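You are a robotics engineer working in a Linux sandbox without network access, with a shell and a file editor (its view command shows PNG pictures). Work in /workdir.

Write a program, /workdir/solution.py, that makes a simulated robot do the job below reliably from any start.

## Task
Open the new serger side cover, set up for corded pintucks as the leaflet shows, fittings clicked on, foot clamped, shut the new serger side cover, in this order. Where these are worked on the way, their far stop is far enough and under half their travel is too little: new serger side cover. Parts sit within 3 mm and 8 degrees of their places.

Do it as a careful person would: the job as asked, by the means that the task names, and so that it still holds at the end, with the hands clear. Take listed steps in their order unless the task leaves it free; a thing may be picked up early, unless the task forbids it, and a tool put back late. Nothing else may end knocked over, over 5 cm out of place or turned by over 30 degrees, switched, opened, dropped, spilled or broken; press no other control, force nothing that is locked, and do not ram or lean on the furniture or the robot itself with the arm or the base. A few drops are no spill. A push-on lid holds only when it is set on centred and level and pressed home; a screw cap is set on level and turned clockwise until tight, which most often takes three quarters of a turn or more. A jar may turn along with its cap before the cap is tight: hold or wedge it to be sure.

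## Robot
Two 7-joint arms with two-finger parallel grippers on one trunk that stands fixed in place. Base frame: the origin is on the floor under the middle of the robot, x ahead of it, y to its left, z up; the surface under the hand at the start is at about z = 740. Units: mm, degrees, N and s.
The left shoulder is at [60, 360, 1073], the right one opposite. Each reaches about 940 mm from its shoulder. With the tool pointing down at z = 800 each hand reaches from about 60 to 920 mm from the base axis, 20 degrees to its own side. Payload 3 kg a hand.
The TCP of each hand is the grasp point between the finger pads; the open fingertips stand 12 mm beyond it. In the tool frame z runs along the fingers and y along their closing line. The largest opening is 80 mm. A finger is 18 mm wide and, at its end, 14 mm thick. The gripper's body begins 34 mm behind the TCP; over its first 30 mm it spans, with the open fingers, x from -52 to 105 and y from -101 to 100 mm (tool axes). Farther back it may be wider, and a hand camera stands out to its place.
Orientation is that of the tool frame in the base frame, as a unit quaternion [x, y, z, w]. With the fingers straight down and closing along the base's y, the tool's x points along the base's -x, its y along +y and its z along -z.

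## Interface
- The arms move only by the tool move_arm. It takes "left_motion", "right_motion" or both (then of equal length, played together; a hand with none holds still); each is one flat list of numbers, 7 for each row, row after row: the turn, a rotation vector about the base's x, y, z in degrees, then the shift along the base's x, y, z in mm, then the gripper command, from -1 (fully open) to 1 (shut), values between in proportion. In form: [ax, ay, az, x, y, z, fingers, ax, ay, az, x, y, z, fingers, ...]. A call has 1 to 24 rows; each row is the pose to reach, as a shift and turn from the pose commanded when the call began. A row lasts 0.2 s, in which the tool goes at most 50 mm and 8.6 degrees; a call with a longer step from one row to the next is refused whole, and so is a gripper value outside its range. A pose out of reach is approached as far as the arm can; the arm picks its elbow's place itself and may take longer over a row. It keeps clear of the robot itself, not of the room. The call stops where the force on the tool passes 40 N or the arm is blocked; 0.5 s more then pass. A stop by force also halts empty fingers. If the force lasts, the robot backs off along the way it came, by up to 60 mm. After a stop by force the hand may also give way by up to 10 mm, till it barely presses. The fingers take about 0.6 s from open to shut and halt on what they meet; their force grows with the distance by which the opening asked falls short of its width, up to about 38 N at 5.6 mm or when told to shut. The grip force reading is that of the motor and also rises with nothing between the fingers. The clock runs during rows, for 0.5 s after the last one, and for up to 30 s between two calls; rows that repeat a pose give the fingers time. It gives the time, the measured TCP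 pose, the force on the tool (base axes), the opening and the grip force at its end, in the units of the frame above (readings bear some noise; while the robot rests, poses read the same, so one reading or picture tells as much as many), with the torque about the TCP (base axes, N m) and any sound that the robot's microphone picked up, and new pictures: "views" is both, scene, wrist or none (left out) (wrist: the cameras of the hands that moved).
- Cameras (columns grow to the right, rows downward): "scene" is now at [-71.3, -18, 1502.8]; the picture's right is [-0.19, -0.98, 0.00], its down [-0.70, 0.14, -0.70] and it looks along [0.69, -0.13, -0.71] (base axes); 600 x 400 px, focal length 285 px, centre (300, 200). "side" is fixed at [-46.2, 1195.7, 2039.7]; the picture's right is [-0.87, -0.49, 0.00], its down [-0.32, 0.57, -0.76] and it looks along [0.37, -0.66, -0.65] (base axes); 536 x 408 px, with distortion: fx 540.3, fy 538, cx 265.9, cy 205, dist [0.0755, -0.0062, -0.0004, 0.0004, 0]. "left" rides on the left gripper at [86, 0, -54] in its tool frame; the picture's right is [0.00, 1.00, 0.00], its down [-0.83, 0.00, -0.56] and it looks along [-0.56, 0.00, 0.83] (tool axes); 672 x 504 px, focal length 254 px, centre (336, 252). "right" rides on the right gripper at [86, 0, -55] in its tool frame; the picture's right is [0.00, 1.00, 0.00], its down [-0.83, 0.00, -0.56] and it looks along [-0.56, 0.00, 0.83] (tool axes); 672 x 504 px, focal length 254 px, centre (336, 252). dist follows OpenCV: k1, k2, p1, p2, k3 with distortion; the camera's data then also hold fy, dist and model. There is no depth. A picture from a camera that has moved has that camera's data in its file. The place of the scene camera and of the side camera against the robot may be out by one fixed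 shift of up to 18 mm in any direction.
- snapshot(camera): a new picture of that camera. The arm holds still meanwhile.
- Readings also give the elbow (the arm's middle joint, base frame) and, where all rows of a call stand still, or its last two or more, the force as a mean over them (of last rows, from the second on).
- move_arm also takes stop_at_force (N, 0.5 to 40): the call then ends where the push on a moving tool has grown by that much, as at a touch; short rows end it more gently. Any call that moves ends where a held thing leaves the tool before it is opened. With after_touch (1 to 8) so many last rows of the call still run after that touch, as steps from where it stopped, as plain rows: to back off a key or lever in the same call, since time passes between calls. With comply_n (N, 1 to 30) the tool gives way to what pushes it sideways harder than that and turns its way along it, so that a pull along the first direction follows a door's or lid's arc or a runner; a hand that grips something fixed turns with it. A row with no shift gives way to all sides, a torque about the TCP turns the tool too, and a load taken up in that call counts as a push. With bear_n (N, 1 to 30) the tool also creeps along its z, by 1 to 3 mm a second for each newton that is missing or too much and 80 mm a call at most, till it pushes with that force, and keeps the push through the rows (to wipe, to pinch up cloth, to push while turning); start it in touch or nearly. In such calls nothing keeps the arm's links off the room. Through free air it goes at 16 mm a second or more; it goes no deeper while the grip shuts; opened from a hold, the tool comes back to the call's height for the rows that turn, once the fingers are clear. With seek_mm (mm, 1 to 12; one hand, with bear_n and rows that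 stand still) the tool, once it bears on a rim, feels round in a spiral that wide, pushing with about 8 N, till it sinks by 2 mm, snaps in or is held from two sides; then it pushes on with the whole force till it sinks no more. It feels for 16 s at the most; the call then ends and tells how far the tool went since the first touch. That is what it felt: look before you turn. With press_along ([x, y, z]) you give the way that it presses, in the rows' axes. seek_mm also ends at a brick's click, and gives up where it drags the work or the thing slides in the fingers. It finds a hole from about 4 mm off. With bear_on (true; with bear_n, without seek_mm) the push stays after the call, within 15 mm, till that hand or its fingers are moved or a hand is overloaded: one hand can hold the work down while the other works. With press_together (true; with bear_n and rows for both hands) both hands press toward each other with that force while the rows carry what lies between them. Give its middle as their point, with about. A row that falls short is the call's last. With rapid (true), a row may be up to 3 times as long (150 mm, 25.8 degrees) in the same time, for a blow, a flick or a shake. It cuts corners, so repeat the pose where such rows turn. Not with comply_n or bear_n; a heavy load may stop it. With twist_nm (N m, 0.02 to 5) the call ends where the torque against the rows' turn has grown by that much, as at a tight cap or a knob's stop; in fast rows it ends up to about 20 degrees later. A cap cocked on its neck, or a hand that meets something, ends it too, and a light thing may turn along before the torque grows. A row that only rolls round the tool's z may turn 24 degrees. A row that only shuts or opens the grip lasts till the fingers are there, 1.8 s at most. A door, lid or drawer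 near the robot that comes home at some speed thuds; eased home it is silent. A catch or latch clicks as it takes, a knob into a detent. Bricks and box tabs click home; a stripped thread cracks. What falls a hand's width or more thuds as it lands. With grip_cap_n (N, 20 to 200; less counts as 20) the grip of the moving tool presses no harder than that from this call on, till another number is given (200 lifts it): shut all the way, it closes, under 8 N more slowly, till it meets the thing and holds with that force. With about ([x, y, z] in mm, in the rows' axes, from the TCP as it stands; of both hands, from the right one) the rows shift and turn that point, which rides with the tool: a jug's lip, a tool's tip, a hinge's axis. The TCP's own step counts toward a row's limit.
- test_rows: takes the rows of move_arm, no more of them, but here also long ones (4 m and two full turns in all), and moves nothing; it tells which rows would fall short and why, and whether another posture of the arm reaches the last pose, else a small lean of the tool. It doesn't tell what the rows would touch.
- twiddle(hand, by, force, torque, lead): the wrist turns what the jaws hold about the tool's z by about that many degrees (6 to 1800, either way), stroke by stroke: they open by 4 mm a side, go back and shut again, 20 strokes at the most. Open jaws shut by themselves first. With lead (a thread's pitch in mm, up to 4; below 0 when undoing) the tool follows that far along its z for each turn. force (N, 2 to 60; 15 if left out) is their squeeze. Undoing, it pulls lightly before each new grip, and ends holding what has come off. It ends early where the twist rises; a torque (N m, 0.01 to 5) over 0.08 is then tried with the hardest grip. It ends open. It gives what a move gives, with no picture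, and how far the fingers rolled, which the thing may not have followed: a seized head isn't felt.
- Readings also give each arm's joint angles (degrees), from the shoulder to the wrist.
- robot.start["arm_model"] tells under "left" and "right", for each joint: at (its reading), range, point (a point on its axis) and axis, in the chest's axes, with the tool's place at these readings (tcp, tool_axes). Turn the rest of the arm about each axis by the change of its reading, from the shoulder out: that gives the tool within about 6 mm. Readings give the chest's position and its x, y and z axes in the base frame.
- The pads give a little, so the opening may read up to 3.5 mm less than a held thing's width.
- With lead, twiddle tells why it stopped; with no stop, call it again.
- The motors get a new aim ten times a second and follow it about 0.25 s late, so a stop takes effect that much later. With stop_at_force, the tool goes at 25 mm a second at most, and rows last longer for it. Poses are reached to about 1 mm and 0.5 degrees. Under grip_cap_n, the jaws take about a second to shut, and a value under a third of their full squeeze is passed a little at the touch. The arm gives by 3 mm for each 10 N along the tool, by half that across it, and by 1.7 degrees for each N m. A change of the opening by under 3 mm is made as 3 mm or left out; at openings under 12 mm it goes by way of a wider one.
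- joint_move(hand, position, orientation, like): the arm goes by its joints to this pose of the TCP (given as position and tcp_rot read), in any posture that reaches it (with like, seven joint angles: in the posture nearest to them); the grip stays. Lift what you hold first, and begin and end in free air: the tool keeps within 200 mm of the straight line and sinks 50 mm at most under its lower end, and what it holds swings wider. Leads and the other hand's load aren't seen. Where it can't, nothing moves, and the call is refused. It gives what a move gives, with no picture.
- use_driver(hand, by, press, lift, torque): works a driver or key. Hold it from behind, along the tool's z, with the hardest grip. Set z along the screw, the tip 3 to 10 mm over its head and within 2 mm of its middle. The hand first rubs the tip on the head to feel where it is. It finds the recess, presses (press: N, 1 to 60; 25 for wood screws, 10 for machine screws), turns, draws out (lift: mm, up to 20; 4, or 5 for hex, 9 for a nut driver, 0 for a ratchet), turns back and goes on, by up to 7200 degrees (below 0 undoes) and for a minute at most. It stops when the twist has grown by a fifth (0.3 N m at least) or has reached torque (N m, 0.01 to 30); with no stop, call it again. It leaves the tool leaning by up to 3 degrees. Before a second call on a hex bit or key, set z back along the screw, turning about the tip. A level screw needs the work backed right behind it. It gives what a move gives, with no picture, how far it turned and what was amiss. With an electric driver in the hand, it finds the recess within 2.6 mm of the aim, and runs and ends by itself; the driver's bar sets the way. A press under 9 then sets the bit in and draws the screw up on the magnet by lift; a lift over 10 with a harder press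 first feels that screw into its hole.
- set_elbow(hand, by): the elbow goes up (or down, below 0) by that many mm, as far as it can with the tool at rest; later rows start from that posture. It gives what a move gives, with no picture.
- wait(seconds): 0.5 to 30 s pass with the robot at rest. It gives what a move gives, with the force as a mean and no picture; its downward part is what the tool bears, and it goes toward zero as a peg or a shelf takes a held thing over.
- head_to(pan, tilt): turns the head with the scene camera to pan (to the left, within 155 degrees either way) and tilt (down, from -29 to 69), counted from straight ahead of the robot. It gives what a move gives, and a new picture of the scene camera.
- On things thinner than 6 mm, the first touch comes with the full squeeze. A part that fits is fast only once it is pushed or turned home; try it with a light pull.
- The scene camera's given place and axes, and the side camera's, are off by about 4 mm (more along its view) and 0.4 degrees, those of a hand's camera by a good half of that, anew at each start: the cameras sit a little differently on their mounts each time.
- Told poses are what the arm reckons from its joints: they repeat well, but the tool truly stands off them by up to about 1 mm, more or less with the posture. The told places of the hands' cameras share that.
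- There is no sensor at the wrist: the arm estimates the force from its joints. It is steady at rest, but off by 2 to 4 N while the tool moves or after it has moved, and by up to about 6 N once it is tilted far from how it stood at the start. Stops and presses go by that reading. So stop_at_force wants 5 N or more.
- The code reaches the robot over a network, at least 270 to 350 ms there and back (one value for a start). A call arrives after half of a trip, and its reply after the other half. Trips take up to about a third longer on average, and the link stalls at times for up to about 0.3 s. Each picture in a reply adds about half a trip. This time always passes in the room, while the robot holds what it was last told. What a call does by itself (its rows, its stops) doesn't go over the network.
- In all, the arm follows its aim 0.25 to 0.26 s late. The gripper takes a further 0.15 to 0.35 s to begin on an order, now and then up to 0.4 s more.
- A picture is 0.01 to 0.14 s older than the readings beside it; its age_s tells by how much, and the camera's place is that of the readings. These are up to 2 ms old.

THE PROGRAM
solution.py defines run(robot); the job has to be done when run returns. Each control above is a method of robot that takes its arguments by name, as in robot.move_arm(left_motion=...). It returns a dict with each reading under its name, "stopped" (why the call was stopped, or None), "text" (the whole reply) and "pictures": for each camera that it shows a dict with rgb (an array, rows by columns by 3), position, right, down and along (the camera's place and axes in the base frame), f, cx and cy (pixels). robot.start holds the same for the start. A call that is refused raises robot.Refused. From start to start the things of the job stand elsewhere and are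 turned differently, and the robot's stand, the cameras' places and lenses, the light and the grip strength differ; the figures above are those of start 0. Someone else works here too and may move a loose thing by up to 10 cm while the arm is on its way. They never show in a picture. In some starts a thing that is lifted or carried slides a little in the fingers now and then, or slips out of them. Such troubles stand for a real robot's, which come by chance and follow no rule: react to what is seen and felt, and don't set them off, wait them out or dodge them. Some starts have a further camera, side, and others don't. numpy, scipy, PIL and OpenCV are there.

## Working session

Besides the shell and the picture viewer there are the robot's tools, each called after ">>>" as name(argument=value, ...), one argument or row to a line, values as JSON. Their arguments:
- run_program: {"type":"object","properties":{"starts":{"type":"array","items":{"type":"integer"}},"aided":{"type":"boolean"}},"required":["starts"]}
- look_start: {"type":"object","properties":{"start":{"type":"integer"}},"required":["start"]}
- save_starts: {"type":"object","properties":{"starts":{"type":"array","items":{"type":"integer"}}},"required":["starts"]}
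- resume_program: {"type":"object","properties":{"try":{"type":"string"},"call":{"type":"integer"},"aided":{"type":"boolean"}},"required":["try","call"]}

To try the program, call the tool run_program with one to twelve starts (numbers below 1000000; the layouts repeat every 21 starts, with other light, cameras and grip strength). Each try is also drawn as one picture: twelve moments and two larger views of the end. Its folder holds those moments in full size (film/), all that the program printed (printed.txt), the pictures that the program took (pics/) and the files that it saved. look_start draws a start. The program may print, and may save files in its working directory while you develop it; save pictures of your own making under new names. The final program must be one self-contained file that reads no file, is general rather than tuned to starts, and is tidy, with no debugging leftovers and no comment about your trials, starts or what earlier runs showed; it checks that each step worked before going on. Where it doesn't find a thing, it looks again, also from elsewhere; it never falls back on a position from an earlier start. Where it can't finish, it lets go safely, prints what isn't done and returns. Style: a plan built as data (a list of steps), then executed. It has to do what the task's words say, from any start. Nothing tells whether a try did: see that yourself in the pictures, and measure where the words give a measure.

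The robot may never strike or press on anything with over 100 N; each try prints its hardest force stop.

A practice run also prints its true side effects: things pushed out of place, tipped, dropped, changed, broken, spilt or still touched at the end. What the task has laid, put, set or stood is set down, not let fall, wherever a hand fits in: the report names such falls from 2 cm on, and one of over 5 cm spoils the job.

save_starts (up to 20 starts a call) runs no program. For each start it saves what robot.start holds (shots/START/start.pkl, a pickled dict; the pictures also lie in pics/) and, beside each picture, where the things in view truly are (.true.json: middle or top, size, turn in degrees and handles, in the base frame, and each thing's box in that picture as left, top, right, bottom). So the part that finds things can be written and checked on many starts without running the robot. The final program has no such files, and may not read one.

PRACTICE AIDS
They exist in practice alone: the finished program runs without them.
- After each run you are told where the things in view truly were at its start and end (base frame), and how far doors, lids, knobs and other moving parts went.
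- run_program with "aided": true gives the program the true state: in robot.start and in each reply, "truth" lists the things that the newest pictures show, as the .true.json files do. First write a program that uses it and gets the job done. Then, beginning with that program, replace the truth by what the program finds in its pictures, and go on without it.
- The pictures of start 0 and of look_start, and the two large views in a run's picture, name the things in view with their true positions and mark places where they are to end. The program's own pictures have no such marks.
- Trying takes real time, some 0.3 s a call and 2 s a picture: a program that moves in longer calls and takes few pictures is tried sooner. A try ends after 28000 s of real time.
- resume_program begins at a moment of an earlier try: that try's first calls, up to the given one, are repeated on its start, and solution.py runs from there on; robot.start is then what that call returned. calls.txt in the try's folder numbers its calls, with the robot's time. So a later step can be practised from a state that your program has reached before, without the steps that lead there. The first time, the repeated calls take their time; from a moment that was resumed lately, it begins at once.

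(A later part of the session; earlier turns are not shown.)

```bash
cd /workdir; cat src/d_hand.py
```

```text
# ---------------------------------------------------------------- moving

OPEN, FREE = 80.0, 16.0
NO_LOAD = np.empty((0, 4))
HOMES = {"left": (400, 380, 1250), "right": (400, -450, 1250)}
HEAD = Block((-250, -130, 0), (20, 100, 1650))
Step = collections.namedtuple("Step", "pose posture room")


def wanted_room(at_end, shifts):
    """The clearance to keep on a way, at shifts from one of its ends."""
    return np.minimum(22.0, at_end - 2 + 0.12 * np.linalg.norm(shifts, axis=-1))


def toll(steps):
    """The length of a way; stretches close to things count for more."""
    return sum(np.linalg.norm(b.pose.p - a.pose.p) * max(1.0, 2.5 - b.room / 25) for a, b in zip(steps, steps[1:]))


class Hand:
    """One arm with its gripper and its camera."""

    def __init__(self, rig, side):
        start = rig.robot.start
        self.rig, self.side = rig, side
        chest = Pose(start["chest position"], np.array(start["chest axes"], float).T)
        self.chain = Chain(start["arm_model"][side], chest)
        self.middle = 55.0 * self.chain.handed
        self.opening, self.load = OPEN, NO_LOAD
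        self.correction = ORIGIN
        self.read(start)
        self.aim = self.pose
        self.home = Pose(HOMES[side], pointing(0, 0))
        self.rest = min(self.chain.reaching(self.home), key=self.chain.strain)

    def read(self, reply):
        def reading(name):
            return np.array(reply[f"{self.side}_{name}"], float)
        self.pose = Pose(reading("position"), Rotation.from_quat(reading("tcp_rot")).as_matrix())
        self.joints, self.force = reading("joint angles"), reading("contact_force")
        self.gap = float(reading("finger_gap"))

    def balls(self):
        """The hand and what it holds, in the tool's frame."""
        return np.vstack([hand_balls(max(self.gap, self.opening)), self.load])

    def bulk(self):
        """The whole arm as something for the other one to keep away from."""
        hand = np.vstack([ball_line((0, -70, -55), (0, 70, -55), 62, 3), [(0, 0, -15, 55), (80, 0, -65, 48)],
                          ball_line((0, 0, -130), (0, 0, -230), 75, 3)])
        links = self.chain.balls(self.joints) + (0, 0, 0, 20)
        return Balls(np.vstack([carried(np.vstack([hand, self.load]), self.pose), links]))

    def hand_room(self, solids, poses):
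        own = self.balls()
        return clearance([*solids, HEAD], [carried(own, pose) for pose in poses])

    def links_room(self, solids, postures):
        return np.minimum(clearance([*solids, HEAD], self.chain.balls(postures)) - 4, self.chain.fold_room(postures))

    def postures_for(self, solids, way, postures=None):
        """Postures in which the arm can begin a way, the best first: (merit, clearance on the way, posture)."""
        rows = self.chain.follow(sweep(way), self.chain.reaching(way[0]) if postures is None else postures)
        if not len(rows):
            return []
        rooms = self.links_room(solids, rows).min(1)
        swings = np.abs(np.diff(rows, axis=1)).max((1, 2), initial=10)
        merits = np.minimum(rooms, 12) / 16 + np.minimum(rooms, 30) / 150 - self.chain.strain(rows).max(1) - swings / 30
        return [(merits[k], rooms[k], rows[k, 0]) for k in np.argsort(-merits) if rooms[k] > 1]

    def arm_room(self, solids, way):
        """The clearance of the arm along a way, in its best posture."""
        return next((room for _, room, _ in self.postures_for(solids, way)), -1.0)

    def eased(self, poses):
        """The same poses, with more in between wherever a joint has to swing far."""
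        posture = self.joints[None]
        for a, b in zip([self.aim, *poses], poses):
            before, (posture, _) = posture, self.chain.solve(b, posture)
            yield from between(a, b, 50, 8.5, min(int(np.abs(posture - before).max() / 12) + 1, 8))

    def play(self, poses, **options):
        """Goes through the poses, a row each. False if the arm was stopped on the way."""
        command = float(np.clip(1 - self.opening / 40, -1, 1))
        poses, views = list(self.eased(poses)), options.pop("views", None)
        for first in range(0, len(poses), 24):
            part = poses[first:first + 24]
            rows = [float(x) for pose in part
                    for x in (*rotation_vector(pose.R @ self.aim.R.T), *(pose.p - self.aim.p), command)]
            if views and first + 24 >= len(poses):
                options["views"] = views
            self.rig.call("move_arm", **{f"{self.side}_motion": rows}, **options)
            if self.rig.halt:
                return False
            self.aim = part[-1]
        return True

    def go(self, *way, step=25.0, pause=True, **options):
        """Goes straight from pose to pose, pausing for a row at each or only at the last."""
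        legs = [between(a, b, step) + [b] * (pause or b is way[-1]) for a, b in zip((self.aim, *way), way)]
        return self.play(sum(legs, []), **options)

    def must_go(self, *way, **options):
        if not self.go(*way, **options):
            raise Trouble(f"the {self.side} hand was stopped: {self.rig.halt}")

    def go_exactly(self, goal, **options):
        """Goes to a pose in free air, and then takes out what it has missed by."""
        self.must_go(goal, **options)
        self.aim = self.pose
        if np.linalg.norm(self.pose.p - goal.p) > 0.3:
            self.must_go(goal)
            self.aim = self.pose

    def touch(self, goal, step=4.0, force=6.0):
        """Goes toward the goal till it meets something. Returns how far short of the goal that is."""
        short = np.inf
        for more in (0, 3, 6, 6):
            stopped = not self.go(goal, step=step, stop_at_force=force + more)
            before, short = short, np.linalg.norm(goal.p - self.pose.p)
            if not stopped or short < 5 or before - short < 1:
                break
        return short

    def press(self, limit=36.0):
        """Pushes down a little at a time, till something snaps home. False if nothing does."""
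        start, heard = self.aim, len(self.rig.sounds)
        for _ in range(10):
            if not self.go(self.aim.shifted(-2.5 * Z), step=1.3) or self.force[2] > limit or self.rig.heard(heard):
                break
        self.go(Pose(self.pose.p, start.R))
        return self.rig.heard(heard)

    def grip(self, opening):
        self.opening = opening
        self.play([self.aim] * 2)

    def look(self):
        self.play([self.aim], views="wrist")
        return View(self, self.rig.reply["pictures"][self.side])

    def steps_along(self, solids, poses, posture, least):
        """Steps through a row of poses, as far as the arm gets with at least these clearances."""
        steps = []
        for pose, room, need in zip(poses, self.hand_room(solids, poses), np.broadcast_to(least, len(poses))):
            rows = self.chain.follow([pose], posture)
            if room < need or not len(rows) or len(steps) > 2 and self.links_room(solids, rows[0, 0]) < 1:
                break
            posture = rows[0, 0]
            steps.append(Step(pose, posture, room))
        return steps

    def exits(self, solids, pose, posture):
        """Rows of steps from a pose up into free air, straight or first aside; the roomiest first."""
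        own = carried(self.balls(), pose)
        here = clearance(solids, own)

        def merit(aside):
            shifts = shifts_along([aside, aside + 180 * Z])
            lack = (wanted_room(here, shifts) - clearance(solids, swept(own, shifts))).max()
            return -max(lack, 0) - 0.02 * np.linalg.norm(aside)
        for aside in sorted([0 * Z, *rings((30, 10), (70, 20), (130, 30), count=8)], key=merit, reverse=True)[:8]:
            turning = pose.shifted(aside)
            poses = sweep([pose, turning, turning.shifted(max(1330 - turning.p[2], 0) * Z)])
            least = np.minimum(wanted_room(here, np.array([other.p for other in poses]) - pose.p), 5)
            steps = self.steps_along(solids, poses, posture, least)
            if any(step.room > FREE for step in steps):
                yield steps

    def swing(self, solids, start, end):
        """The steps by which the joints go evenly from one posture to another, if that is well clear of everything."""
        postures = np.linspace(start, end, int(np.abs(end - start).max() / 2) + 2)
        links, poses = self.links_room(solids, postures), self.chain.poses(postures)
        if links.min() < min(FREE, links[0] - 1, links[-1] - 1) or self.hand_room(solids, poses[-1:0:-5]).min() < FREE:
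            return []
        rooms = self.hand_room(solids, poses)
        return [Step(*step) for step in zip(poses, postures, rooms)] if rooms[1:].min() > FREE else []

    def stopovers(self, solids, leaving, coming, count=320):
        """Postures in free air, strewn at random between two sets of postures and the posture of rest."""
        a, b = CHANCE.choice(leaving, count), CHANCE.choice(coming, count)
        a[::4], b[1::4] = self.rest, self.rest
        strewn = a + (b - a) * CHANCE.random((count, 1)) + CHANCE.normal(0, 25, (count, 7)) * CHANCE.random((count, 1))
        strewn = np.clip(strewn, self.chain.low + 8, self.chain.high - 8)
        poses = self.chain.poses(strewn)
        rooms = np.minimum(self.links_room(solids, strewn), self.hand_room(solids, poses))
        modest = [pose.p[0] > 300 and pose.p[2] < 1400 and pose.R[2, 2] < 0.2 for pose in poses]
        return strewn[(rooms > 1.5 * FREE) & modest]

    def across(self, solids, outs, backs):
        """The shortest route that leaves by one of the exits and comes in by another, or None.

        A swing from posture to posture is tested once it is part of the shortest route that is left;
        where one fails, the untested ones that are like it become less promising.
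        """
        leaving, coming = ([steps[:k + 1] for steps in exits
                            for k in np.flatnonzero([step.room > FREE for step in steps])[::3]]
                           for exits in (outs, backs))
        gates = [[way[-1].posture for way in ways] for ways in (leaving, coming)]
        postures = np.vstack([*gates, self.rest, self.stopovers(solids, *gates)])
        places, turned = self.chain.forward(postures)[0], postures * (2, 2, 2, 2, 0.6, 1, 0.6)
        efforts, source, swings = distance_matrix(turned, turned), len(postures), {}
        costs, untested = np.pad(60 + efforts + 1.4 * distance_matrix(places, places), (0, 2)), np.ones_like(efforts)
        costs[source, :len(leaving)] = [1 + toll(way) for way in leaving]
        costs[len(leaving):len(leaving + coming), source + 1] = [1 + toll(way) for way in coming]
        while len(swings) < 600:
            _, before = dijkstra(costs, indices=source, return_predecessors=True)
            path = [before[source + 1]]
            while path[0] >= 0 and before[path[0]] != source:
                path.insert(0, before[path[0]])
            if path[0] < 0:
                break
            pairs = list(zip(path, path[1:]))
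            if all(pair in swings for pair in pairs):
                middle = [step for pair in pairs for step in swings[pair][1:]]
                return leaving[path[0]] + middle[:-1] + coming[path[-1] - len(leaving)][::-1]
            for a, b in sorted(set(pairs) - set(swings)):
                swings[a, b], untested[a, b] = self.swing(solids, postures[a], postures[b]), 0
                costs[a, b] = 60 + efforts[a, b] + toll(swings[a, b]) if swings[a, b] else 0
                if not swings[a, b]:
                    costs[:source, :source] += 40 * untested * np.outer(*np.exp(-efforts[[a, b]] / 80))
        return None

    def plan(self, solids, goal, then=()):
        """The steps of a route to the goal, in a posture in which the poses after it can be reached; or None."""
        ends = self.hand_room(solids, [self.aim, goal])
        choices = self.postures_for(solids, [goal, *then]) if ends[1] > 2 else []
        if not choices:
            return None
        poses = sweep([self.aim, goal])
        places = np.array([pose.p for pose in poses])
        wanted = np.minimum(wanted_room(ends[0], places - self.aim.p), wanted_room(ends[1], places - goal.p))
        straight = self.steps_along(solids, poses, self.joints, wanted - 1)
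        onward = len(straight) == len(poses) and self.postures_for(solids, [goal, *then], straight[-1].posture)
        if onward and onward[0][0] > choices[0][0] - 0.15:
            return straight
        tried, outs = [], list(itertools.islice(self.exits(solids, self.aim, self.joints), 3))
        choices.sort(key=lambda choice: np.linalg.norm(choice[2] - self.joints) / 1200 - choice[0])
        for _, _, posture in choices:
            if outs and len(tried) < 3 and all(np.abs(posture - other).max() > 30 for other in tried):
                tried.append(posture)
                backs = list(itertools.islice(self.exits(solids, goal, posture), 3))
                if route := backs and self.across(solids, outs, backs):
                    return route
        return straight if onward else None

    def hop(self, step):
        """Goes to a step by its joints. False if the robot knows no such way."""
        try:
            self.rig.call("joint_move", hand=self.side, position=step.pose.p.tolist(), like=step.posture.tolist(),
                          orientation=Rotation.from_matrix(step.pose.R).as_quat().tolist())
        except Refusal:
            return False
        if self.rig.halt:
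            raise Trouble(f"the {self.side} hand was stopped: {self.rig.halt}")
        self.aim = step.pose
        return True

    def take_route(self, solids, route):
        """Goes by its joints where it is in free air, so that the elbow is under control; elsewhere by slow rows."""
        for free, stretch in itertools.groupby(route[1:], key=lambda step: step.room > FREE):
            steps = list(stretch)
            if not free:
                self.must_go(*(step.pose for step in steps), step=12, pause=False)
            while free and steps:
                near = np.cumprod([np.abs(step.posture - self.joints).max() < 60 for step in steps]).sum()
                clear = (k for k in range(near - 1, -1, -2) if self.swing(solids, self.joints, steps[k].posture))
                k = next((k for k in itertools.islice(clear, 0, 9, 3) if self.hop(steps[k])), None)
                if k is None:
                    k = min(3, len(steps) - 1)
                    self.must_go(*(step.pose for step in steps[:k + 1]), step=12, pause=False)
                steps = steps[k + 1:]
        self.aim = self.pose


class Rig:
    """The robot: it keeps both hands' readings, and what was last heard, up to date."""

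    def __init__(self, robot):
        self.robot, self.reply, self.sounds, self.halt = robot, robot.start, [], None
        self.left, self.right = Hand(self, "left"), Hand(self, "right")

    def call(self, control, **arguments):
        try:
            self.reply = getattr(self.robot, control)(**arguments)
        except self.robot.Refused as refusal:
            raise Refusal(f"{control} was refused: {refusal}") from None
        lines = self.reply["text"].splitlines()
        self.sounds += [line for line in lines if line.startswith("heard")]
        self.halt = self.reply["stopped"] or next((line for line in lines if "out of reach" in line), None)
        for hand in (self.left, self.right):
            if f"{hand.side}_position" in self.reply:
                hand.read(self.reply)
            if self.halt:
                hand.aim = hand.pose
        if self.halt and "left the tool" in self.halt:
            self.left.load = self.right.load = NO_LOAD
            raise Trouble("what was gripped has slipped out of the fingers")
        return self.reply

    def heard(self, since):
        """Whether something has clicked or snapped since that many sounds were heard."""
        return any("click" in sound or "snap" in sound for sound in self.sounds[since:])
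```

```bash
cd /workdir; cat src/i_stance.py; cat src/b_body.py
```

```text
# ---------------------------------------------------------------- choosing how to carry a part

ROOMY, GOOD, TIGHT = 12.0, 6.0, 1.0
BED_CORNER = (-102, -156, BED)
Stance = collections.namedtuple("Stance", "score hand spot grasp place pose loaded empty")
Stance.__doc__ = "A hand at a spot: the part's place, the tool's pose, and its ways off with and without the part."
Leg = collections.namedtuple("Leg", "merit part take leave")
NO_LEG = Leg(-np.inf, None, None, None)


class Chooser:
    """Finds the roomiest way to carry a part, as the bench stands now. With a whim, it may choose another."""

    def __init__(self, bench, hands, whim=0.0):
        self.bench, self.hands, self.whim = bench, hands, whim
        self.solids, self.named = functools.cache(bench.solids), functools.cache(bench.named)
        for method in (self.grasps, self.stance, self.ways_off, self.table_places):
            setattr(self, method.__name__, functools.cache(method))

    def grasps(self, part, spot):
        """The grasps that suit a part as it rests, with the fingers no lower than the floor."""
        pose = spot.poses[0]
        return [grasp.altered(dip * pose.R[2], self.whim * CHANCE.random())
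                for grasp in (part.kind.grasps if pose.upright else part.kind.fall_grasps)
                if (dip := grasp.dip(pose, spot.floor)) < 13]

    def ways_off(self, part, spot):
        """Rows of shifts that free a part, the plainest first: straight up, or first aside along the table."""
        if spot.ground != ("table",):
            return [[spot.rise * Z]]
        balls, solids = carried(part.kind.balls, spot.poses[0]), self.solids(part.name, *spot.ground)
        ways = []
        for aside in [0 * Z, *rings((20, 4), (45, 4), (80, 4), (130, 4), count=12)]:
            way = [aside, aside + spot.rise * Z][not aside.any():]
            room = clearance(solids, swept(balls, shifts_along(way)), ROOMY)
            if room.min() > min(room[0], GOOD) - 1:
                ways.append((min(room[-3:].min(), GOOD) - 0.03 * np.linalg.norm(aside), way))
        return [way for _, way in sorted(ways, key=lambda pair: -pair[0])]

    @staticmethod
    def ways_clear(part, tool, opening, up):
        """The ways, up or back, by which the open hand gets clear of a part, each with the room for its palm."""
        for way in (55 * up, -55 * tool.R[:, 2]):
            bodies = swept(carried(hand_balls(opening), tool), shifts_along([way]))
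            if clearance(part.kind.body, bodies).min() > 0.5:
                yield 2 * clearance(part.kind.body, bodies[:, :len(PALM)]).min(), way

    def stance(self, hand, part, spot, grasp):
        """The roomiest stance that an arm can take at a spot with a grasp, or None."""
        up, drop = spot.poses[0].R[2], grasp.dip(spot.poses[0] @ spot.offset, spot.floor)
        tool = (spot.offset @ grasp).shifted(drop * up)
        places = sorted((place for place in spot.poses if hand.chain.spare(place @ tool) > 2),
                        key=lambda place: abs(wrapped(heading(place.R @ tool.R[:, 1]) - 90 - hand.middle)))
        if not places or drop > 10:
            return None
        solids, ground = self.solids(part.name, *spot.ground), self.named(*spot.ground)
        own, poses = hand_balls(grasp.opening), [place @ tool for place in places]
        bodies = np.array([carried(own, pose) for pose in poses])
        bounds = np.min([clearance(solids, bodies, ROOMY), 2 * clearance(ground, bodies[:, :len(PALM)], ROOMY),
                         [hand.chain.spare(pose) for pose in poses]], axis=0) - drop / 3
        best, least = None, TIGHT
        outs = list(self.ways_clear(part, tool, grasp.opening, up)) if bounds.max() > least else []
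        for k in np.argsort(-bounds.round(), kind="stable") if outs else ():
            if bounds[k] < least + 0.5:
                break

            def roomiest(ways):
                found = (0.0, None)
                for limit, way in ways:
                    room = min(clearance(solids, swept(bodies[k], shifts_along(way)), ROOMY).min(), limit, bounds[k],
                               hand.chain.spare(poses[k].shifted(way[-1])))
                    found = (room, way) if room > found[0] else found
                    if room > bounds[k] - 2:
                        break
                return found
            score, empty = roomiest((limit, [places[k].R @ way]) for limit, way in outs)
            if score > least:
                ahead = poses[k].R[:, 2] * (1, 1, 0)
                score, loaded = roomiest((score, way) for n, way in enumerate(self.ways_off(part, spot))
                                         if n < 4 or unit(way[0]) @ ahead < -0.9 * np.linalg.norm(ahead))
            if score > least:
                way = [poses[k].shifted(by) for by in (*empty, 0 * Z, *loaded)]
                score = min(score, hand.arm_room(solids + ground, way))
            if score > least:
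                best, least = Stance(score, hand, spot, grasp, places[k], poses[k], loaded, empty[0]), score
        return best

    def leg(self, part, source, spots_for, least=-np.inf):
        """The best single carry from the source to one of the spots that a function gives for each grasp."""
        enough = ROOMY - 1 if part.kind.is_round and source.poses[0].upright else GOOD
        best, options = NO_LEG._replace(merit=least), []
        for hand in self.hands:
            across = abs(source.poses[0].p[1] - hand.home.p[1])
            options += [(grasp.cost + spot.cost + max(0.0, across - 500) / 100, across, hand, grasp, spot)
                        for grasp in self.grasps(part, source) for spot in spots_for(grasp)]
        for cost, _, hand, grasp, spot in sorted(options, key=lambda option: option[:2]):
            if best.merit >= enough - cost:
                break
            take = self.stance(hand, part, source, grasp)
            leave = take and take.score - cost > best.merit and self.stance(hand, part, spot, grasp.straight)
            if leave and leave.score - cost > best.merit:
                best = Leg(min(take.score, leave.score) - cost, part, take, leave)
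        return best if best.part else NO_LEG

    def table_places(self, part):
        """Free places on the table beside the serger, on the part's side but away from it."""
        away = [Post(part.middle() - 100 * Z, 200, 60)]
        if self.bench.serger.local(part.middle())[1] > -100:
            return self.bench.free_places((-260, 120), (260, 420), (-60, 220), away)
        return self.bench.free_places((-320, -700), (260, -200), (-80, -470), away)

    def stops(self, part, R, step=15):
        """Spots where a part can be put down on its way, turned so: on the bed's corner and on the table."""
        kind, stops = part.kind, []
        for point, ground in [(self.bench.serger.at(BED_CORNER), "bed")] * (kind is not BAR) + [
                (place, "table") for place in self.table_places(part)[:1]]:
            poses = all_round(kind.resting(R, point), point, step)
            rooms = clearance(self.solids(part.name, ground), [carried(kind.balls, pose) for pose in poses])
            if rooms.max() > GOOD and np.linalg.norm(part.middle() - point) > 60:
                stops.append(Spot([pose for pose, room in zip(poses, rooms) if room > GOOD], (ground,), 25))
        return stops

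    def way_stops(self, part):
        """Stops that leave a part standing or lying as it is; one for each yaw, where that matters."""
        for R in [np.eye(3)] if part.pose.upright and part.kind is not BAR else part.kind.falls:
            if part.kind.any_yaw(R):
                yield from self.stops(part, R)
            else:
                for stop in self.stops(part, R, 45):
                    yield from (Spot([pose], stop.ground, stop.rise) for pose in stop.poses)

    def direct(self, part, source, targets, least):
        """The best single carry to a target or, for a fallen part, to where it stands again."""
        if source.poses[0].upright or part.kind is BAR:
            return self.leg(part, source, lambda grasp: targets, least)
        stops = self.stops(part, np.eye(3))

        def leaning(grasp):
            axis = unit(np.cross(Z, grasp.R[:, 2]) + 1e-6 * grasp.R[:, 1])
            tilt, most = math.degrees(math.acos(-grasp.R[2, 2])), np.hypot(*axis[:2] * part.kind.steady) + 0.1
            for lean in {0, *(vec(0.4, 0.7, 1) * most // 10 * 10)}:
                if tilt - lean < 105:
                    cost = 4 * lean / most + max(0, tilt - lean - 65) / 12
                    yield from (stop.leaning(part.kind.resting(turn(axis, lean), 0 * Z), cost) for stop in stops)
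        return self.leg(part, source, leaning, least)

    def first_leg(self, parts, targets):
        """The first leg of the best way to bring one of the parts on, directly or by way of a stop."""
        sources, best = {part: self.bench.spot_of(part) for part in parts}, NO_LEG
        for part, source in sources.items():
            best = max(best, self.direct(part, source, targets, best.merit), key=lambda leg: leg.merit)
        for part, source in sources.items():
            for stop in self.way_stops(part) if source.rise else ():
                if best.merit >= GOOD - 2 - 3 * (not part.pose.upright):
                    return best
                leg = self.leg(part, source, lambda grasp: [stop], best.merit + 2)
                if leg.part and (onward := self.direct(part, stop, targets, best.merit + 2)).part:
                    best = leg._replace(merit=min(leg.merit, onward.merit) - 1.5)
        return best

    def next_leg(self, parts, targets):
        """The next carry on the way of one of the parts to a target; it may be that of a neighbour, to make room."""
        parts = [part for part in parts if part.located().pose.upright] or parts[:1]
        leg = self.first_leg(parts, targets)
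        room, part = leg.take.score if leg.part else 0.0, leg.part or parts[0]
        near = {other: np.linalg.norm(other.middle() - part.middle()) for other in self.bench.parts.values()
                if other.loose and other.kind.is_round and other.pose and other not in parts}
        neighbours = [other for other in sorted(near, key=near.get)[:4] if near[other] < 250]
        for group in [[other] for other in neighbours] + [neighbours] if room < GOOD / 2 and neighbours else ():
            freed = Chooser(self.bench.lacking(group), self.hands).first_leg(parts, targets)
            for other in group if freed.part and freed.take.score > room + 2 else ():
                aside = self.aside(other, part)
                if aside.merit > 0:
                    return aside
        if leg.part is None:
            raise Trouble(f"no hand can bring the {part.name} to its place")
        return leg

    def aside(self, part, other):
        """The best carry of a part to a free place on the table, away from another one."""
        places = self.bench.free_places((-320, -700), (260, -200), (-80, -470), [Post(other.pose.p, 100, 130)])[:4]
        spots = [Spot(all_round(part.kind.resting(part.pose.R, place), place, 15), ("table",), 160) for place in places]
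        return self.leg(part, self.bench.spot_of(part), lambda grasp: spots)

    def ways_down(self, hand, part, grasp):
        """The stances in which a hand can put down what it holds: standing, or else lying."""
        for R in [np.eye(3)] * (part.kind is not BAR) + part.kind.falls:
            yield from filter(None, (self.stance(hand, part, stop, grasp) for stop in self.stops(part, R)[::-1]))

# ---------------------------------------------------------------- the robot's body

def ball_box(low, high, radius, spacing):
    """Balls (x, y, z, radius) that line a box from inside."""
    axes = [np.linspace(a + radius, b - radius, math.ceil((b - a - 2 * radius) / spacing) + 1)
            for a, b in zip(low, high)]
    grid = np.stack(np.meshgrid(*axes, indexing="ij"), -1).reshape(-1, 3)
    outer = ((grid == grid.min(0)) | (grid == grid.max(0))).any(1)
    return np.c_[grid[outer], np.full(outer.sum(), radius)]


def ball_line(a, b, radius, count):
    centres = np.linspace(a, b, count, axis=-2)
    return np.concatenate([centres, np.broadcast_to(radius, centres.shape[:-1])[..., None]], -1)


PALM = np.vstack([
    ball_box((-20, -102, -102), (20, 101, -34), 9, 13),
    ball_line((0, 0, -70), (0, 0, -100), (24, 30, 33), 3),
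    ball_box((-53, -17, -82), (-28, 17, -43), 5, 9),
    ball_line((28, 0, -95), (84, 0, -70), 7, 7),
    ball_box((74, -14, -83), (111, 14, -47), 8, 11),
    ball_line((0, 0, -148), (0, 0, -240), 46, 5),
    [(34 * math.cos(a), 34 * math.sin(a), -118, 11) for a in np.arange(16) * math.pi / 8],
    ball_line((0, 45, -128), (0, 70, -128), 24, 2),
    ball_line((0, -45, -114), (0, -92, -114), 10, 4)])
FINGER = np.vstack([
    ball_box((-9, 0, -6), (9, 14, 12), 2.5, 6.5),
    ball_line((-5, 14, -10), (-5, 21, -28), 5.5, 3),
    ball_line((5, 14, -10), (5, 21, -28), 5.5, 3)])
PAD_MIDDLE, PAD_TIP = (0, 0, 3), (9, 0, 12)
HAND_CAMERA = Pose((86, 0, -54), np.array([[0, 1, 0], [-0.827, 0, -0.5622], [-0.5622, 0, 0.827]]).T)


def hand_balls(gap):
    finger = FINGER + (0, gap / 2, 0, 0)
    return np.vstack([PALM, finger, finger * (1, -1, 1, 1)])


def carried(balls, pose):
    return np.c_[pose.at(balls[:, :3]), balls[:, 3]]


def swept(balls, shifts):
    """Sets of balls at each of the shifts; the shifts are counted by the last axis but two."""
    return balls[..., None, :, :] + np.pad(shifts, [(0, 0)] * (np.ndim(shifts) - 1) + [(0, 1)])[..., None, :]


def shifts_along(way):
    """Shifts at short steps from none through those of the way."""
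    return np.vstack([np.linspace(a, b, int(np.linalg.norm(b - a) / 15) + 2) for a, b in zip([0 * Z, *way], way)])


class Chain:
    """Kinematics of one arm. Postures are rows of seven joint angles, and come in stacks."""

    STRAIN = vec(0.3, 0.2, 1.5, 0.0, 0.2, 0.0, 0.05)
    FOLD = 171.0
    SEEDS = np.random.default_rng(0).uniform((-40, 0, -70, 80, -160, 0, -205), (100, 60, 70, 150, 160, 90, 115),
                                             (120, 7))

    def __init__(self, model, chest):
        self.zero = np.array(model["at"], float)
        self.low, self.high = np.array(model["range"], float).T
        self.high[3] = min(self.high[3], self.FOLD)
        self.points = chest.at(model["point"])
        self.axes = unit(np.array(model["axis"], float) @ chest.R.T)
        self.crosses = np.cross(np.eye(3), self.axes[:, None])
        axes = Rotation.from_matrix(np.array(model["tool_axes"], float).T).as_matrix()
        self.tool = chest @ Pose(model["tcp"], axes)
        self.handed = -np.sign(model["point"][0][1])

    def forward(self, postures):
        """The tool's places and axes, and a point on each joint's axis with that axis."""
        angles = np.radians(postures - self.zero)[..., None, None]
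        turns = np.eye(3) + np.sin(angles) * self.crosses + (1 - np.cos(angles)) * (self.crosses @ self.crosses)
        R, t = np.eye(3), np.zeros(3)
        points, axes = np.empty((2, *np.shape(postures), 3))
        for i in range(7):
            points[..., i, :], axes[..., i, :] = R @ self.points[i] + t, R @ self.axes[i]
            R = R @ turns[..., i, :, :]
            t = points[..., i, :] - R @ self.points[i]
        return R @ self.tool.p + t, R @ self.tool.R, points, axes

    def poses(self, postures):
        return [Pose(p, R) for p, R in zip(*self.forward(postures)[:2])]

    def solve(self, pose, postures, rounds=8):
        """The postures nearest to the given ones that reach a pose, and which of them do."""
        low, high = np.minimum(self.low + 3, postures), np.maximum(self.high - 3, postures)
        for _ in range(rounds):
            p, R, points, axes = self.forward(postures)
            twist = Rotation.from_matrix(pose.R @ R.swapaxes(1, 2)).as_rotvec()
            error = np.c_[(pose.p - p) / 400, twist][..., None]
            there = np.abs(error).max((1, 2)) < 0.002
            if there.all():
                break
            slopes = np.concatenate([np.cross(axes, p[:, None] - points) / 400, axes], -1)
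            for _ in range(2):
                damped = slopes.swapaxes(1, 2) @ slopes + 4e-4 * np.eye(6)
                step = np.degrees(slopes @ np.linalg.solve(damped, error))[..., 0]
                slopes[((postures <= low) & (step < 0)) | ((postures >= high) & (step > 0))] = 0
            postures = np.clip(postures + step / np.maximum(np.abs(step).max(1, keepdims=True) / 25, 1), low, high)
        return postures, there

    def follow(self, poses, postures):
        """The rows of postures in which the arm goes through the poses, from those postures that it can."""
        rows = np.reshape(postures, (-1, 1, 7))
        for pose in poses:
            if len(rows):
                postures, there = self.solve(pose, rows[:, -1])
                smooth = np.abs(postures - rows[:, -1]).max(1) < 20
                rows = np.concatenate([rows, postures[:, None]], 1)[there & smooth]
        return rows[:, 1:]

    def reaching(self, pose):
        """Postures of all kinds that reach a pose."""
        postures, there = self.solve(pose, self.SEEDS, 22)
        return postures[there & (np.abs(postures[:, 2]) < 110)]

    def strain(self, postures):
        """How unnatural postures are; it rises steeply near the joints' limits."""
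        shares = (2 * postures - self.low - self.high) / (self.high - self.low)
        return (self.STRAIN * shares ** 2 + 0.7 * shares ** 16).sum(-1)

    def fold_room(self, postures):
        """How far the wrist keeps from the shoulder, whose housing juts toward it when the upper arm is rolled."""
        return 5.5 * (self.FOLD - postures[..., 3] - 11 * np.sin(np.radians(postures[..., 2])) ** 2)

    def spare(self, pose):
        """How much farther the arm could stretch."""
        to_shoulder = self.points[0] - pose.backed(207).p
        along = to_shoulder @ pose.R[:, 2]
        return 712 - math.hypot(along, math.sqrt(to_shoulder @ to_shoulder - along ** 2) - 88)

    def balls(self, postures):
        """Balls that hold the elbow, the forearm and the wrist. The forearm is cranked inward."""
        _, _, points, axes = self.forward(postures)
        elbow, wrist, inward = points[..., 3, :], points[..., 5, :], axes[..., 5, :] * self.handed
        back = axes[..., 4, :] * np.sign(np.sum(axes[..., 4, :] * (elbow - wrist), -1, keepdims=True))
        lines = [(wrist, wrist + 78 * inward, 54, 3),
                 (wrist + 80 * inward + 50 * back, wrist + 50 * inward + 190 * back, 48, 4),
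                 (wrist + 230 * back, wrist + 330 * back, 62, 3),
                 (elbow - 50 * axes[..., 3, :], elbow + 50 * axes[..., 3, :], 66, 2)]
        return np.concatenate([ball_line(*line) for line in lines], -2)
```

```bash
cd /workdir; cat lg.sh t_run.py t_state.py devtail.py rs.sh; ls runs | tail -20; ls runs/052_start124 | head -40
```

```text
#!/bin/bash
# lg.sh RUN START [from] [to] : dev log between call numbers
awk -v a=${3:-0} -v b=${4:-99999} '{n=substr($1,2)+0; if($1!~/^\[/||(n>=a&&n<=b))print}' /workdir/runs/$1_start$2/log.txt | grep -v "ROUTE\|grip (" | uniq | awk '{k=$3 $4; if($3=="plan"&&k==p){c++; if(c>1)next} else c=0; p=k; print}' | cut -c1-${W:-180} | head -${N:-70}
from t_fit import *
def load(run):
    """views of a full dev run, keyed by call number"""
    import re
    d=[x for x in glob.glob(f'/workdir/runs/{run}*') if os.path.isdir(x)][0]
    s=int(d.split('start')[1]);rig=Rig(Fake(s%21))
    P=pickle.load(open(d+'/views.pkl','rb'))
    for h in (rig.left,rig.right): h.correction=Pose(*P['corr'][h.side])
    fs=sorted(glob.glob(d+'/pics/*_left.png')+glob.glob(d+'/pics/*_right.png'))[2:]
    assert len(fs)==len(P['views']),(len(fs),len(P['views']))
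    class L(dict):
        def __missing__(self,n):
            k=[i for i,v in enumerate(P['views']) if v['n']==n][0];v=P['views'][k]
            self[n]=load_view(rig,fs[k],v['gap'],Pose(*v['tool']));self[n].truth=v.get('truth');self[n].name=str(n);return self[n]
    V=L();V.ns=[v['n'] for v in P['views']]
    return rig,V,(Pose(*P['serger']) if P['serger'] else None),s
"""job=state('041_start12',30): offline job from a saved state"""
import sys,os,glob
sys.path.insert(0,'/workdir');os.chdir('/workdir')
from t_run import *
import built,pickle,zlib,base64
def state(run,n):
    s=int(run.split('start')[1]);st=pickle.loads(zlib.decompress(base64.b64decode(open(f'runs/{run}/state_{n}.b64').read())))
    j=Job(Fake(s%21))
    def un(x):
        if type(x) is tuple and x and type(x[0]) is str and x[0] in('POSE','PART','HAND'): return Pose(*x[1:]) if x[0]=='POSE' else j.parts[x[1]] if x[0]=='PART' else getattr(j,x[1])
        if isinstance(x,dict): return {k:un(v) for k,v in x.items()}
        if type(x) in (list,tuple): return type(x)(un(v) for v in x)
        return x
    vars(j.bench).update(un(st['bench']));j.bench.bare=None if st['bare'] is None else st['bare']*1.0
    if len(st['heights']): j.bench.clutter=[Relief(grid(*REACH,10),st['heights']*1.0)];j.bench.clutter[0].heights=st['heights']
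    for k,v in st['parts'].items(): vars(j.parts[k]).update(un(v))
    for h in (j.left,j.right):
        h.correction=un(st['hands'][h.side]['correction']);h.pose=h.aim=h.home;h.joints=h.rest
    return j
def worst(b,balls,*without):
    return sorted((round(float(clearance(v,balls,60.)),1),k) for k,v in b.things().items() if k not in without and v)[:3]


# ---- dev logging
import pickle as _pickle, time as _time, traceback as _tb, builtins as _b
_LOG=open('log.txt','w');_VIEWS=[];_S={'n':0,'job':None}
def _r(x,n=1): return np.round(np.asarray(x,float),n).tolist()
def _log(*a):
    j=_S['job'];_b.print(f"[{_S['n']} t{j.rig.reply.get('time',0):.0f}]" if j else '',*a,file=_LOG,flush=True)
def print(*a):
    _log('#####',*a)
    if not str(a[0]).startswith('done'): _b.print(f"[{_S['n']}]",*a)
    import sys
    e=sys.exc_info()[1]
    if e is not None and not isinstance(e,Trouble): _b.print('BUG',_tb.format_exc()[-500:]);_log('BUG',_tb.format_exc())
def tilt_of(R): return math.degrees(math.atan2(-R[2, 0], -R[2, 2]))
Hand.azimuth=lambda self,R: self.middle + wrapped(heading(R[:, 1]) - 90.0 - self.middle)
def _loc(p):
    F=_S['job'].bench.serger
    return _r(F.local(p) if F else p)
def _pp(P):
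    if P is None: return None
    F=_S['job'].bench.serger
    return f"{_loc(P.p)} yaw {wrapped(P.yaw-(F.yaw if F else 0)):.1f} lean {math.degrees(math.acos(np.clip(P.R[2,2],-1,1))):.0f}"
def _wrap(cls,name,post):
    f=getattr(cls,name)
    def g(self,*a,**k):
        t=_time.process_time();out=f(self,*a,**k);post(self,out,_time.process_time()-t,*a,**k);return out
    setattr(cls,name,g)
_call=Rig.call
def _c(self,control,**k):
    n=len(self.sounds);_S['n']+=1
    try: out=_call(self,control,**k)
    except Trouble as t:
        h=self.left if k.get('hand')=='left' else self.right;_log('  REFUSED',str(t)[:70],_r(h.pose.p,0),_r(h.joints,0),_r(k.get('position',0),0),_r(k.get('like',0),0));raise
    if self.halt or len(self.sounds)>n or control not in('move_arm','joint_move') or 'seek_mm' in k:
        h=self.left if 'left_motion' in k or k.get('hand')=='left' else self.right
        _log('  call',control,h.side,_loc(h.pose.p),'F',_r(h.force),'gap',h.gap,self.sounds[n:],(self.halt or '')[:(220 if '40 N' in (self.halt or '') else 40)],[l for l in out['text'].splitlines() if l.split(':')[0].split('_')[0].split()[0] not in('left','right','time','chest','head','stopped','heard')][:3] if 'seek_mm' in k else '')
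    return out
Rig.call=_c
def _look(h,v,t):
    _VIEWS.append(dict(n=_S['n'],side=h.side,tool=(h.pose.p,h.pose.R),gap=h.gap,truth=h.rig.reply.get('truth')));_log('  look',h.side,_loc(h.pose.p),f'az {h.azimuth(h.pose.R):.0f} tilt {tilt_of(h.pose.R):.0f} gap {h.gap}')
_wrap(Hand,'look',_look)
_wrap(Hand,'touch',lambda h,o,t,*a,**k:_log('  touch short',_r(o),_loc(h.pose.p)))
_wrap(Hand,'press',lambda h,o,t,*a,**k:_log('  press',o,_loc(h.pose.p)))
_wrap(Hand,'grip',lambda h,o,t,*a,**k:_log('  grip',a,h.gap))
_wrap(Hand,'plan',lambda h,o,t,s,g,*a,**k:(o is None or t>2) and _log('  plan',h.side,_loc(g.p),f'az {h.azimuth(g.R):.0f} tilt {tilt_of(g.R):.0f}',o and (len(o),sum(x[2]>FREE for x in o)),f'{t:.1f}s',_r(h.joints,0)))
_wrap(Worker,'set_down',lambda w,o,t,*a,**k:_log('  set_down height',_r(o)))
_wrap(Worker,'feel_in',lambda w,o,t,*a,**k:_log('  feel_in height',_r(o)))
_wrap(Bench,'find',lambda b,o,t,p,*a,**k:_log('  find',p.name,o,_pp(p.pose),f'{t:.1f}s'))
_wrap(Bench,'find_serger',lambda b,o,t,*a,**k:_log('  serger',b.serger and (_r(b.serger.p),_r(b.serger.yaw,2))))
_meas=Bench.measure
def _m(b,p,views,*a,**k):
    before=p.pose;o=_meas(b,p,views,*a,**k)
    import sys
    if sys._getframe(1).f_code.co_name!='review' or not o: _log('  measure',sys._getframe(1).f_code.co_name,p.name,o,_pp(p.pose),'by',_r(p.pose.p-before.p),_r(fit(views,p.kind.shape,p.pose,(0,)*6,reaches=(2,))[1],2))
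    return o
Bench.measure=_m
_chk=Hold.check
def _ck(h):
    s=h.pose;o=_chk(h);_VIEWS[-1]['hold']=(h.part.name,s.p,s.R)
    if h.pose is not s: _log('  SLID in hand',_r(h.pose.p-s.p),_r(rotation_vector(h.pose.R@s.R.T)))
    return o
Hold.check=_ck
_wrap(Job,'see_at_plate',lambda j,o,t,h,p:_log('  at plate',p.name,_r(o.p),_r(o.yaw)))
_wrap(Bench,'find_plate',lambda b,o,t,v:_log('  plate',_pp(b.plate)))
def _tl(R): return round(math.copysign(math.degrees(math.acos(-R[2,2])),tilt_of(R)))
_wrap(Chooser,'next_leg',lambda c,o,t,*a:_log('  move',o.part.name,o.take.hand.side,'tilt',_tl(o.take.pose.R),_tl(o.leave.pose.R),'az',round(o.take.hand.azimuth(o.take.pose.R)),round(o.take.hand.azimuth(o.leave.pose.R)),'room',round(o.take.score),round(o.leave.score),_r(o.take.loaded[0],0),o.leave.spot.ground[0],_pp(o.leave.place),'offset',_r(o.leave.spot.offset.p[2]),_r(rotation_vector(o.leave.spot.offset.R),0),f'{t:.0f}s'))
_wrap(Bench,'candidates',lambda b,o,t,p,v,pl,f=False:f and _log('  candidates',p.name,len(v),[_pp(x) for x in o[:4]],f'{t:.0f}s'))
_wrap(Hand,'take_route',lambda h,o,t,s,r:len(h.load) and _log('  carried',len(r),'top',round(max(x.pose.p[2] for x in r))))
_play=Hand.play
def _p(h,poses,**k):
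    q0=h.joints;q=h.chain.follow(poses,q0);q=q[0,-1] if len(q) else None
    o=_play(h,poses,**k)
    if o and (q is None or np.abs(q-h.joints).max()>4): _log('  JOINTS',h.side,len(poses),_r(q0,0),'->',_r(h.joints,0),'model',q is not None and _r(q,0))
    return o
Hand.play=_p
_wrap(Hand,'take_route',lambda h,o,t,s,r:np.abs(h.joints-r[-1].posture).max()>4 and _log('  ROUTE END',h.side,_r(h.joints,0),'planned',_r(r[-1].posture,0)))
_hi=Hold.__init__
def _hin(h,*a): _hi(h,*a);_log('  HOLD',h.part.name,h.gap)
Hold.__init__=_hin
import zlib as _z, base64 as _b64
_RESUME=None
def _flat(x):
    if isinstance(x,Pose): return ('POSE',x.p.tolist(),x.R.tolist())
    if isinstance(x,Part): return ('PART',x.name)
    if isinstance(x,Hand): return ('HAND',x.side)
    if isinstance(x,dict): return {k:_flat(v) for k,v in x.items()}
    if type(x) in (list,tuple): return type(x)(_flat(v) for v in x)
    return x
def _unflat(x,j):
    if type(x) is tuple and x and type(x[0]) is str and x[0] in('POSE','PART','HAND'): return Pose(*x[1:]) if x[0]=='POSE' else j.parts[x[1]] if x[0]=='PART' else getattr(j,x[1])
    if isinstance(x,dict): return {k:_unflat(v,j) for k,v in x.items()}
    if type(x) in (list,tuple): return type(x)(_unflat(v,j) for v in x)
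    return x
_rel=Relief.__init__
def _ri(s,cells,heights): _rel(s,cells,heights);s.heights=heights
Relief.__init__=_ri
def _save(j,title):
    b=j.bench;pick=lambda o,*no:_flat({k:v for k,v in vars(o).items() if k not in no})
    st=dict(n=_S['n'],title=title,bench=pick(b,'parts','clutter','bare'),bare=None if b.bare is None else np.uint8(np.minimum(b.bare,255)),heights=b.clutter and np.int16(b.clutter[0].heights),
            parts={k:pick(p,'kind') for k,p in j.parts.items()},hands={h.side:_flat(dict(correction=h.correction,opening=h.opening,aim=h.aim,load=h.load)) for h in (j.left,j.right)},
            first=[(v.hand.side,_flat(v.pose)) for v in j.first_views],hold=j.hold and {**pick(j.hold,'back'),'back':()},model={k:j.rig.robot.start.get(k) for k in('arm_model','chest position','chest axes')})
    open(f"state_{_S['n']}.b64",'w').write(_b64.b64encode(_z.compress(_pickle.dumps(st))).decode())
def _restore(j,st):
    vars(j.bench).update(_unflat(st['bench'],j));j.bench.bare=None if st['bare'] is None else st['bare']*1.0
    if len(st['heights']): j.bench.clutter=[Relief(grid(*REACH,10),st['heights']*1.0)]
    for k,v in st['parts'].items(): vars(j.parts[k]).update(_unflat(v,j))
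    for k,v in st['hands'].items(): vars(getattr(j,k)).update(_unflat(v,j))
    if st['hold']: j.hold=Hold.__new__(Hold);vars(j.hold).update(_unflat(st['hold'],j))
    _S['n']=st['n']
_co=carry_out
def carry_out(job,title,*a):
    if _RESUME and not _S.get('on') and title!=_RESUME['title']: return True
    _S['on']=True;_S['title']=title;_save(job,title);return _co(job,title,*a)
_rec=Job.recover
def _rc(j,*a): _save(j,_S.get('title'));return _rec(j,*a)
Job.recover=_rc
_init=Job.__init__
def _i(self,robot):
    if _RESUME: robot.start.update({k:v for k,v in _RESUME['model'].items() if k not in robot.start})
    _init(self,robot);_S['job']=self
    if _RESUME: _restore(self,_RESUME)
Job.__init__=_i
_run=run
def run(robot):
    try: _run(robot)
    except Exception: _b.print(_tb.format_exc()[-900:]);_log(_tb.format_exc())
    j=_S['job'];F=j.bench.serger
    _pickle.dump(dict(views=_VIEWS,corr={h.side:(h.correction.p,h.correction.R) for h in (j.left,j.right)},serger=F and (F.p,F.R)),open('views.pkl','wb'))
    _b.print('calls',_S['n'],'cpu',round(_time.process_time()))
#!/bin/bash
# rs.sh RUN_startS N [exp.py] : solution.py that resumes the program's state at call N
cd /workdir; (cat src/*.py devtail.py; echo "_RESUME=_pickle.loads(_z.decompress(_b64.b64decode('$(cat runs/$1/state_$2.b64)')))"; [ -n "$3" ] && cat $3) > solution.py; python -m py_compile solution.py && python -m pyflakes solution.py 2>/dev/null | head -5; wc -c solution.py
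048_start48
049_start54
050_start44
051_start44
051_start48
051_start49
051_start51
051_start54
052_start117
052_start118
052_start119
052_start120
052_start121
052_start122
052_start123
052_start124
052_start125
052_start126
052_start127
052_start128
calls.txt
film
film.png
log.txt
pics
printed.txt
solution.py
state_0.b64
state_102.b64
state_115.b64
state_146.b64
state_158.b64
state_191.b64
state_194.b64
state_198.b64
state_202.b64
state_206.b64
state_210.b64
state_214.b64
state_218.b64
state_30.b64
state_70.b64
views.pkl
```

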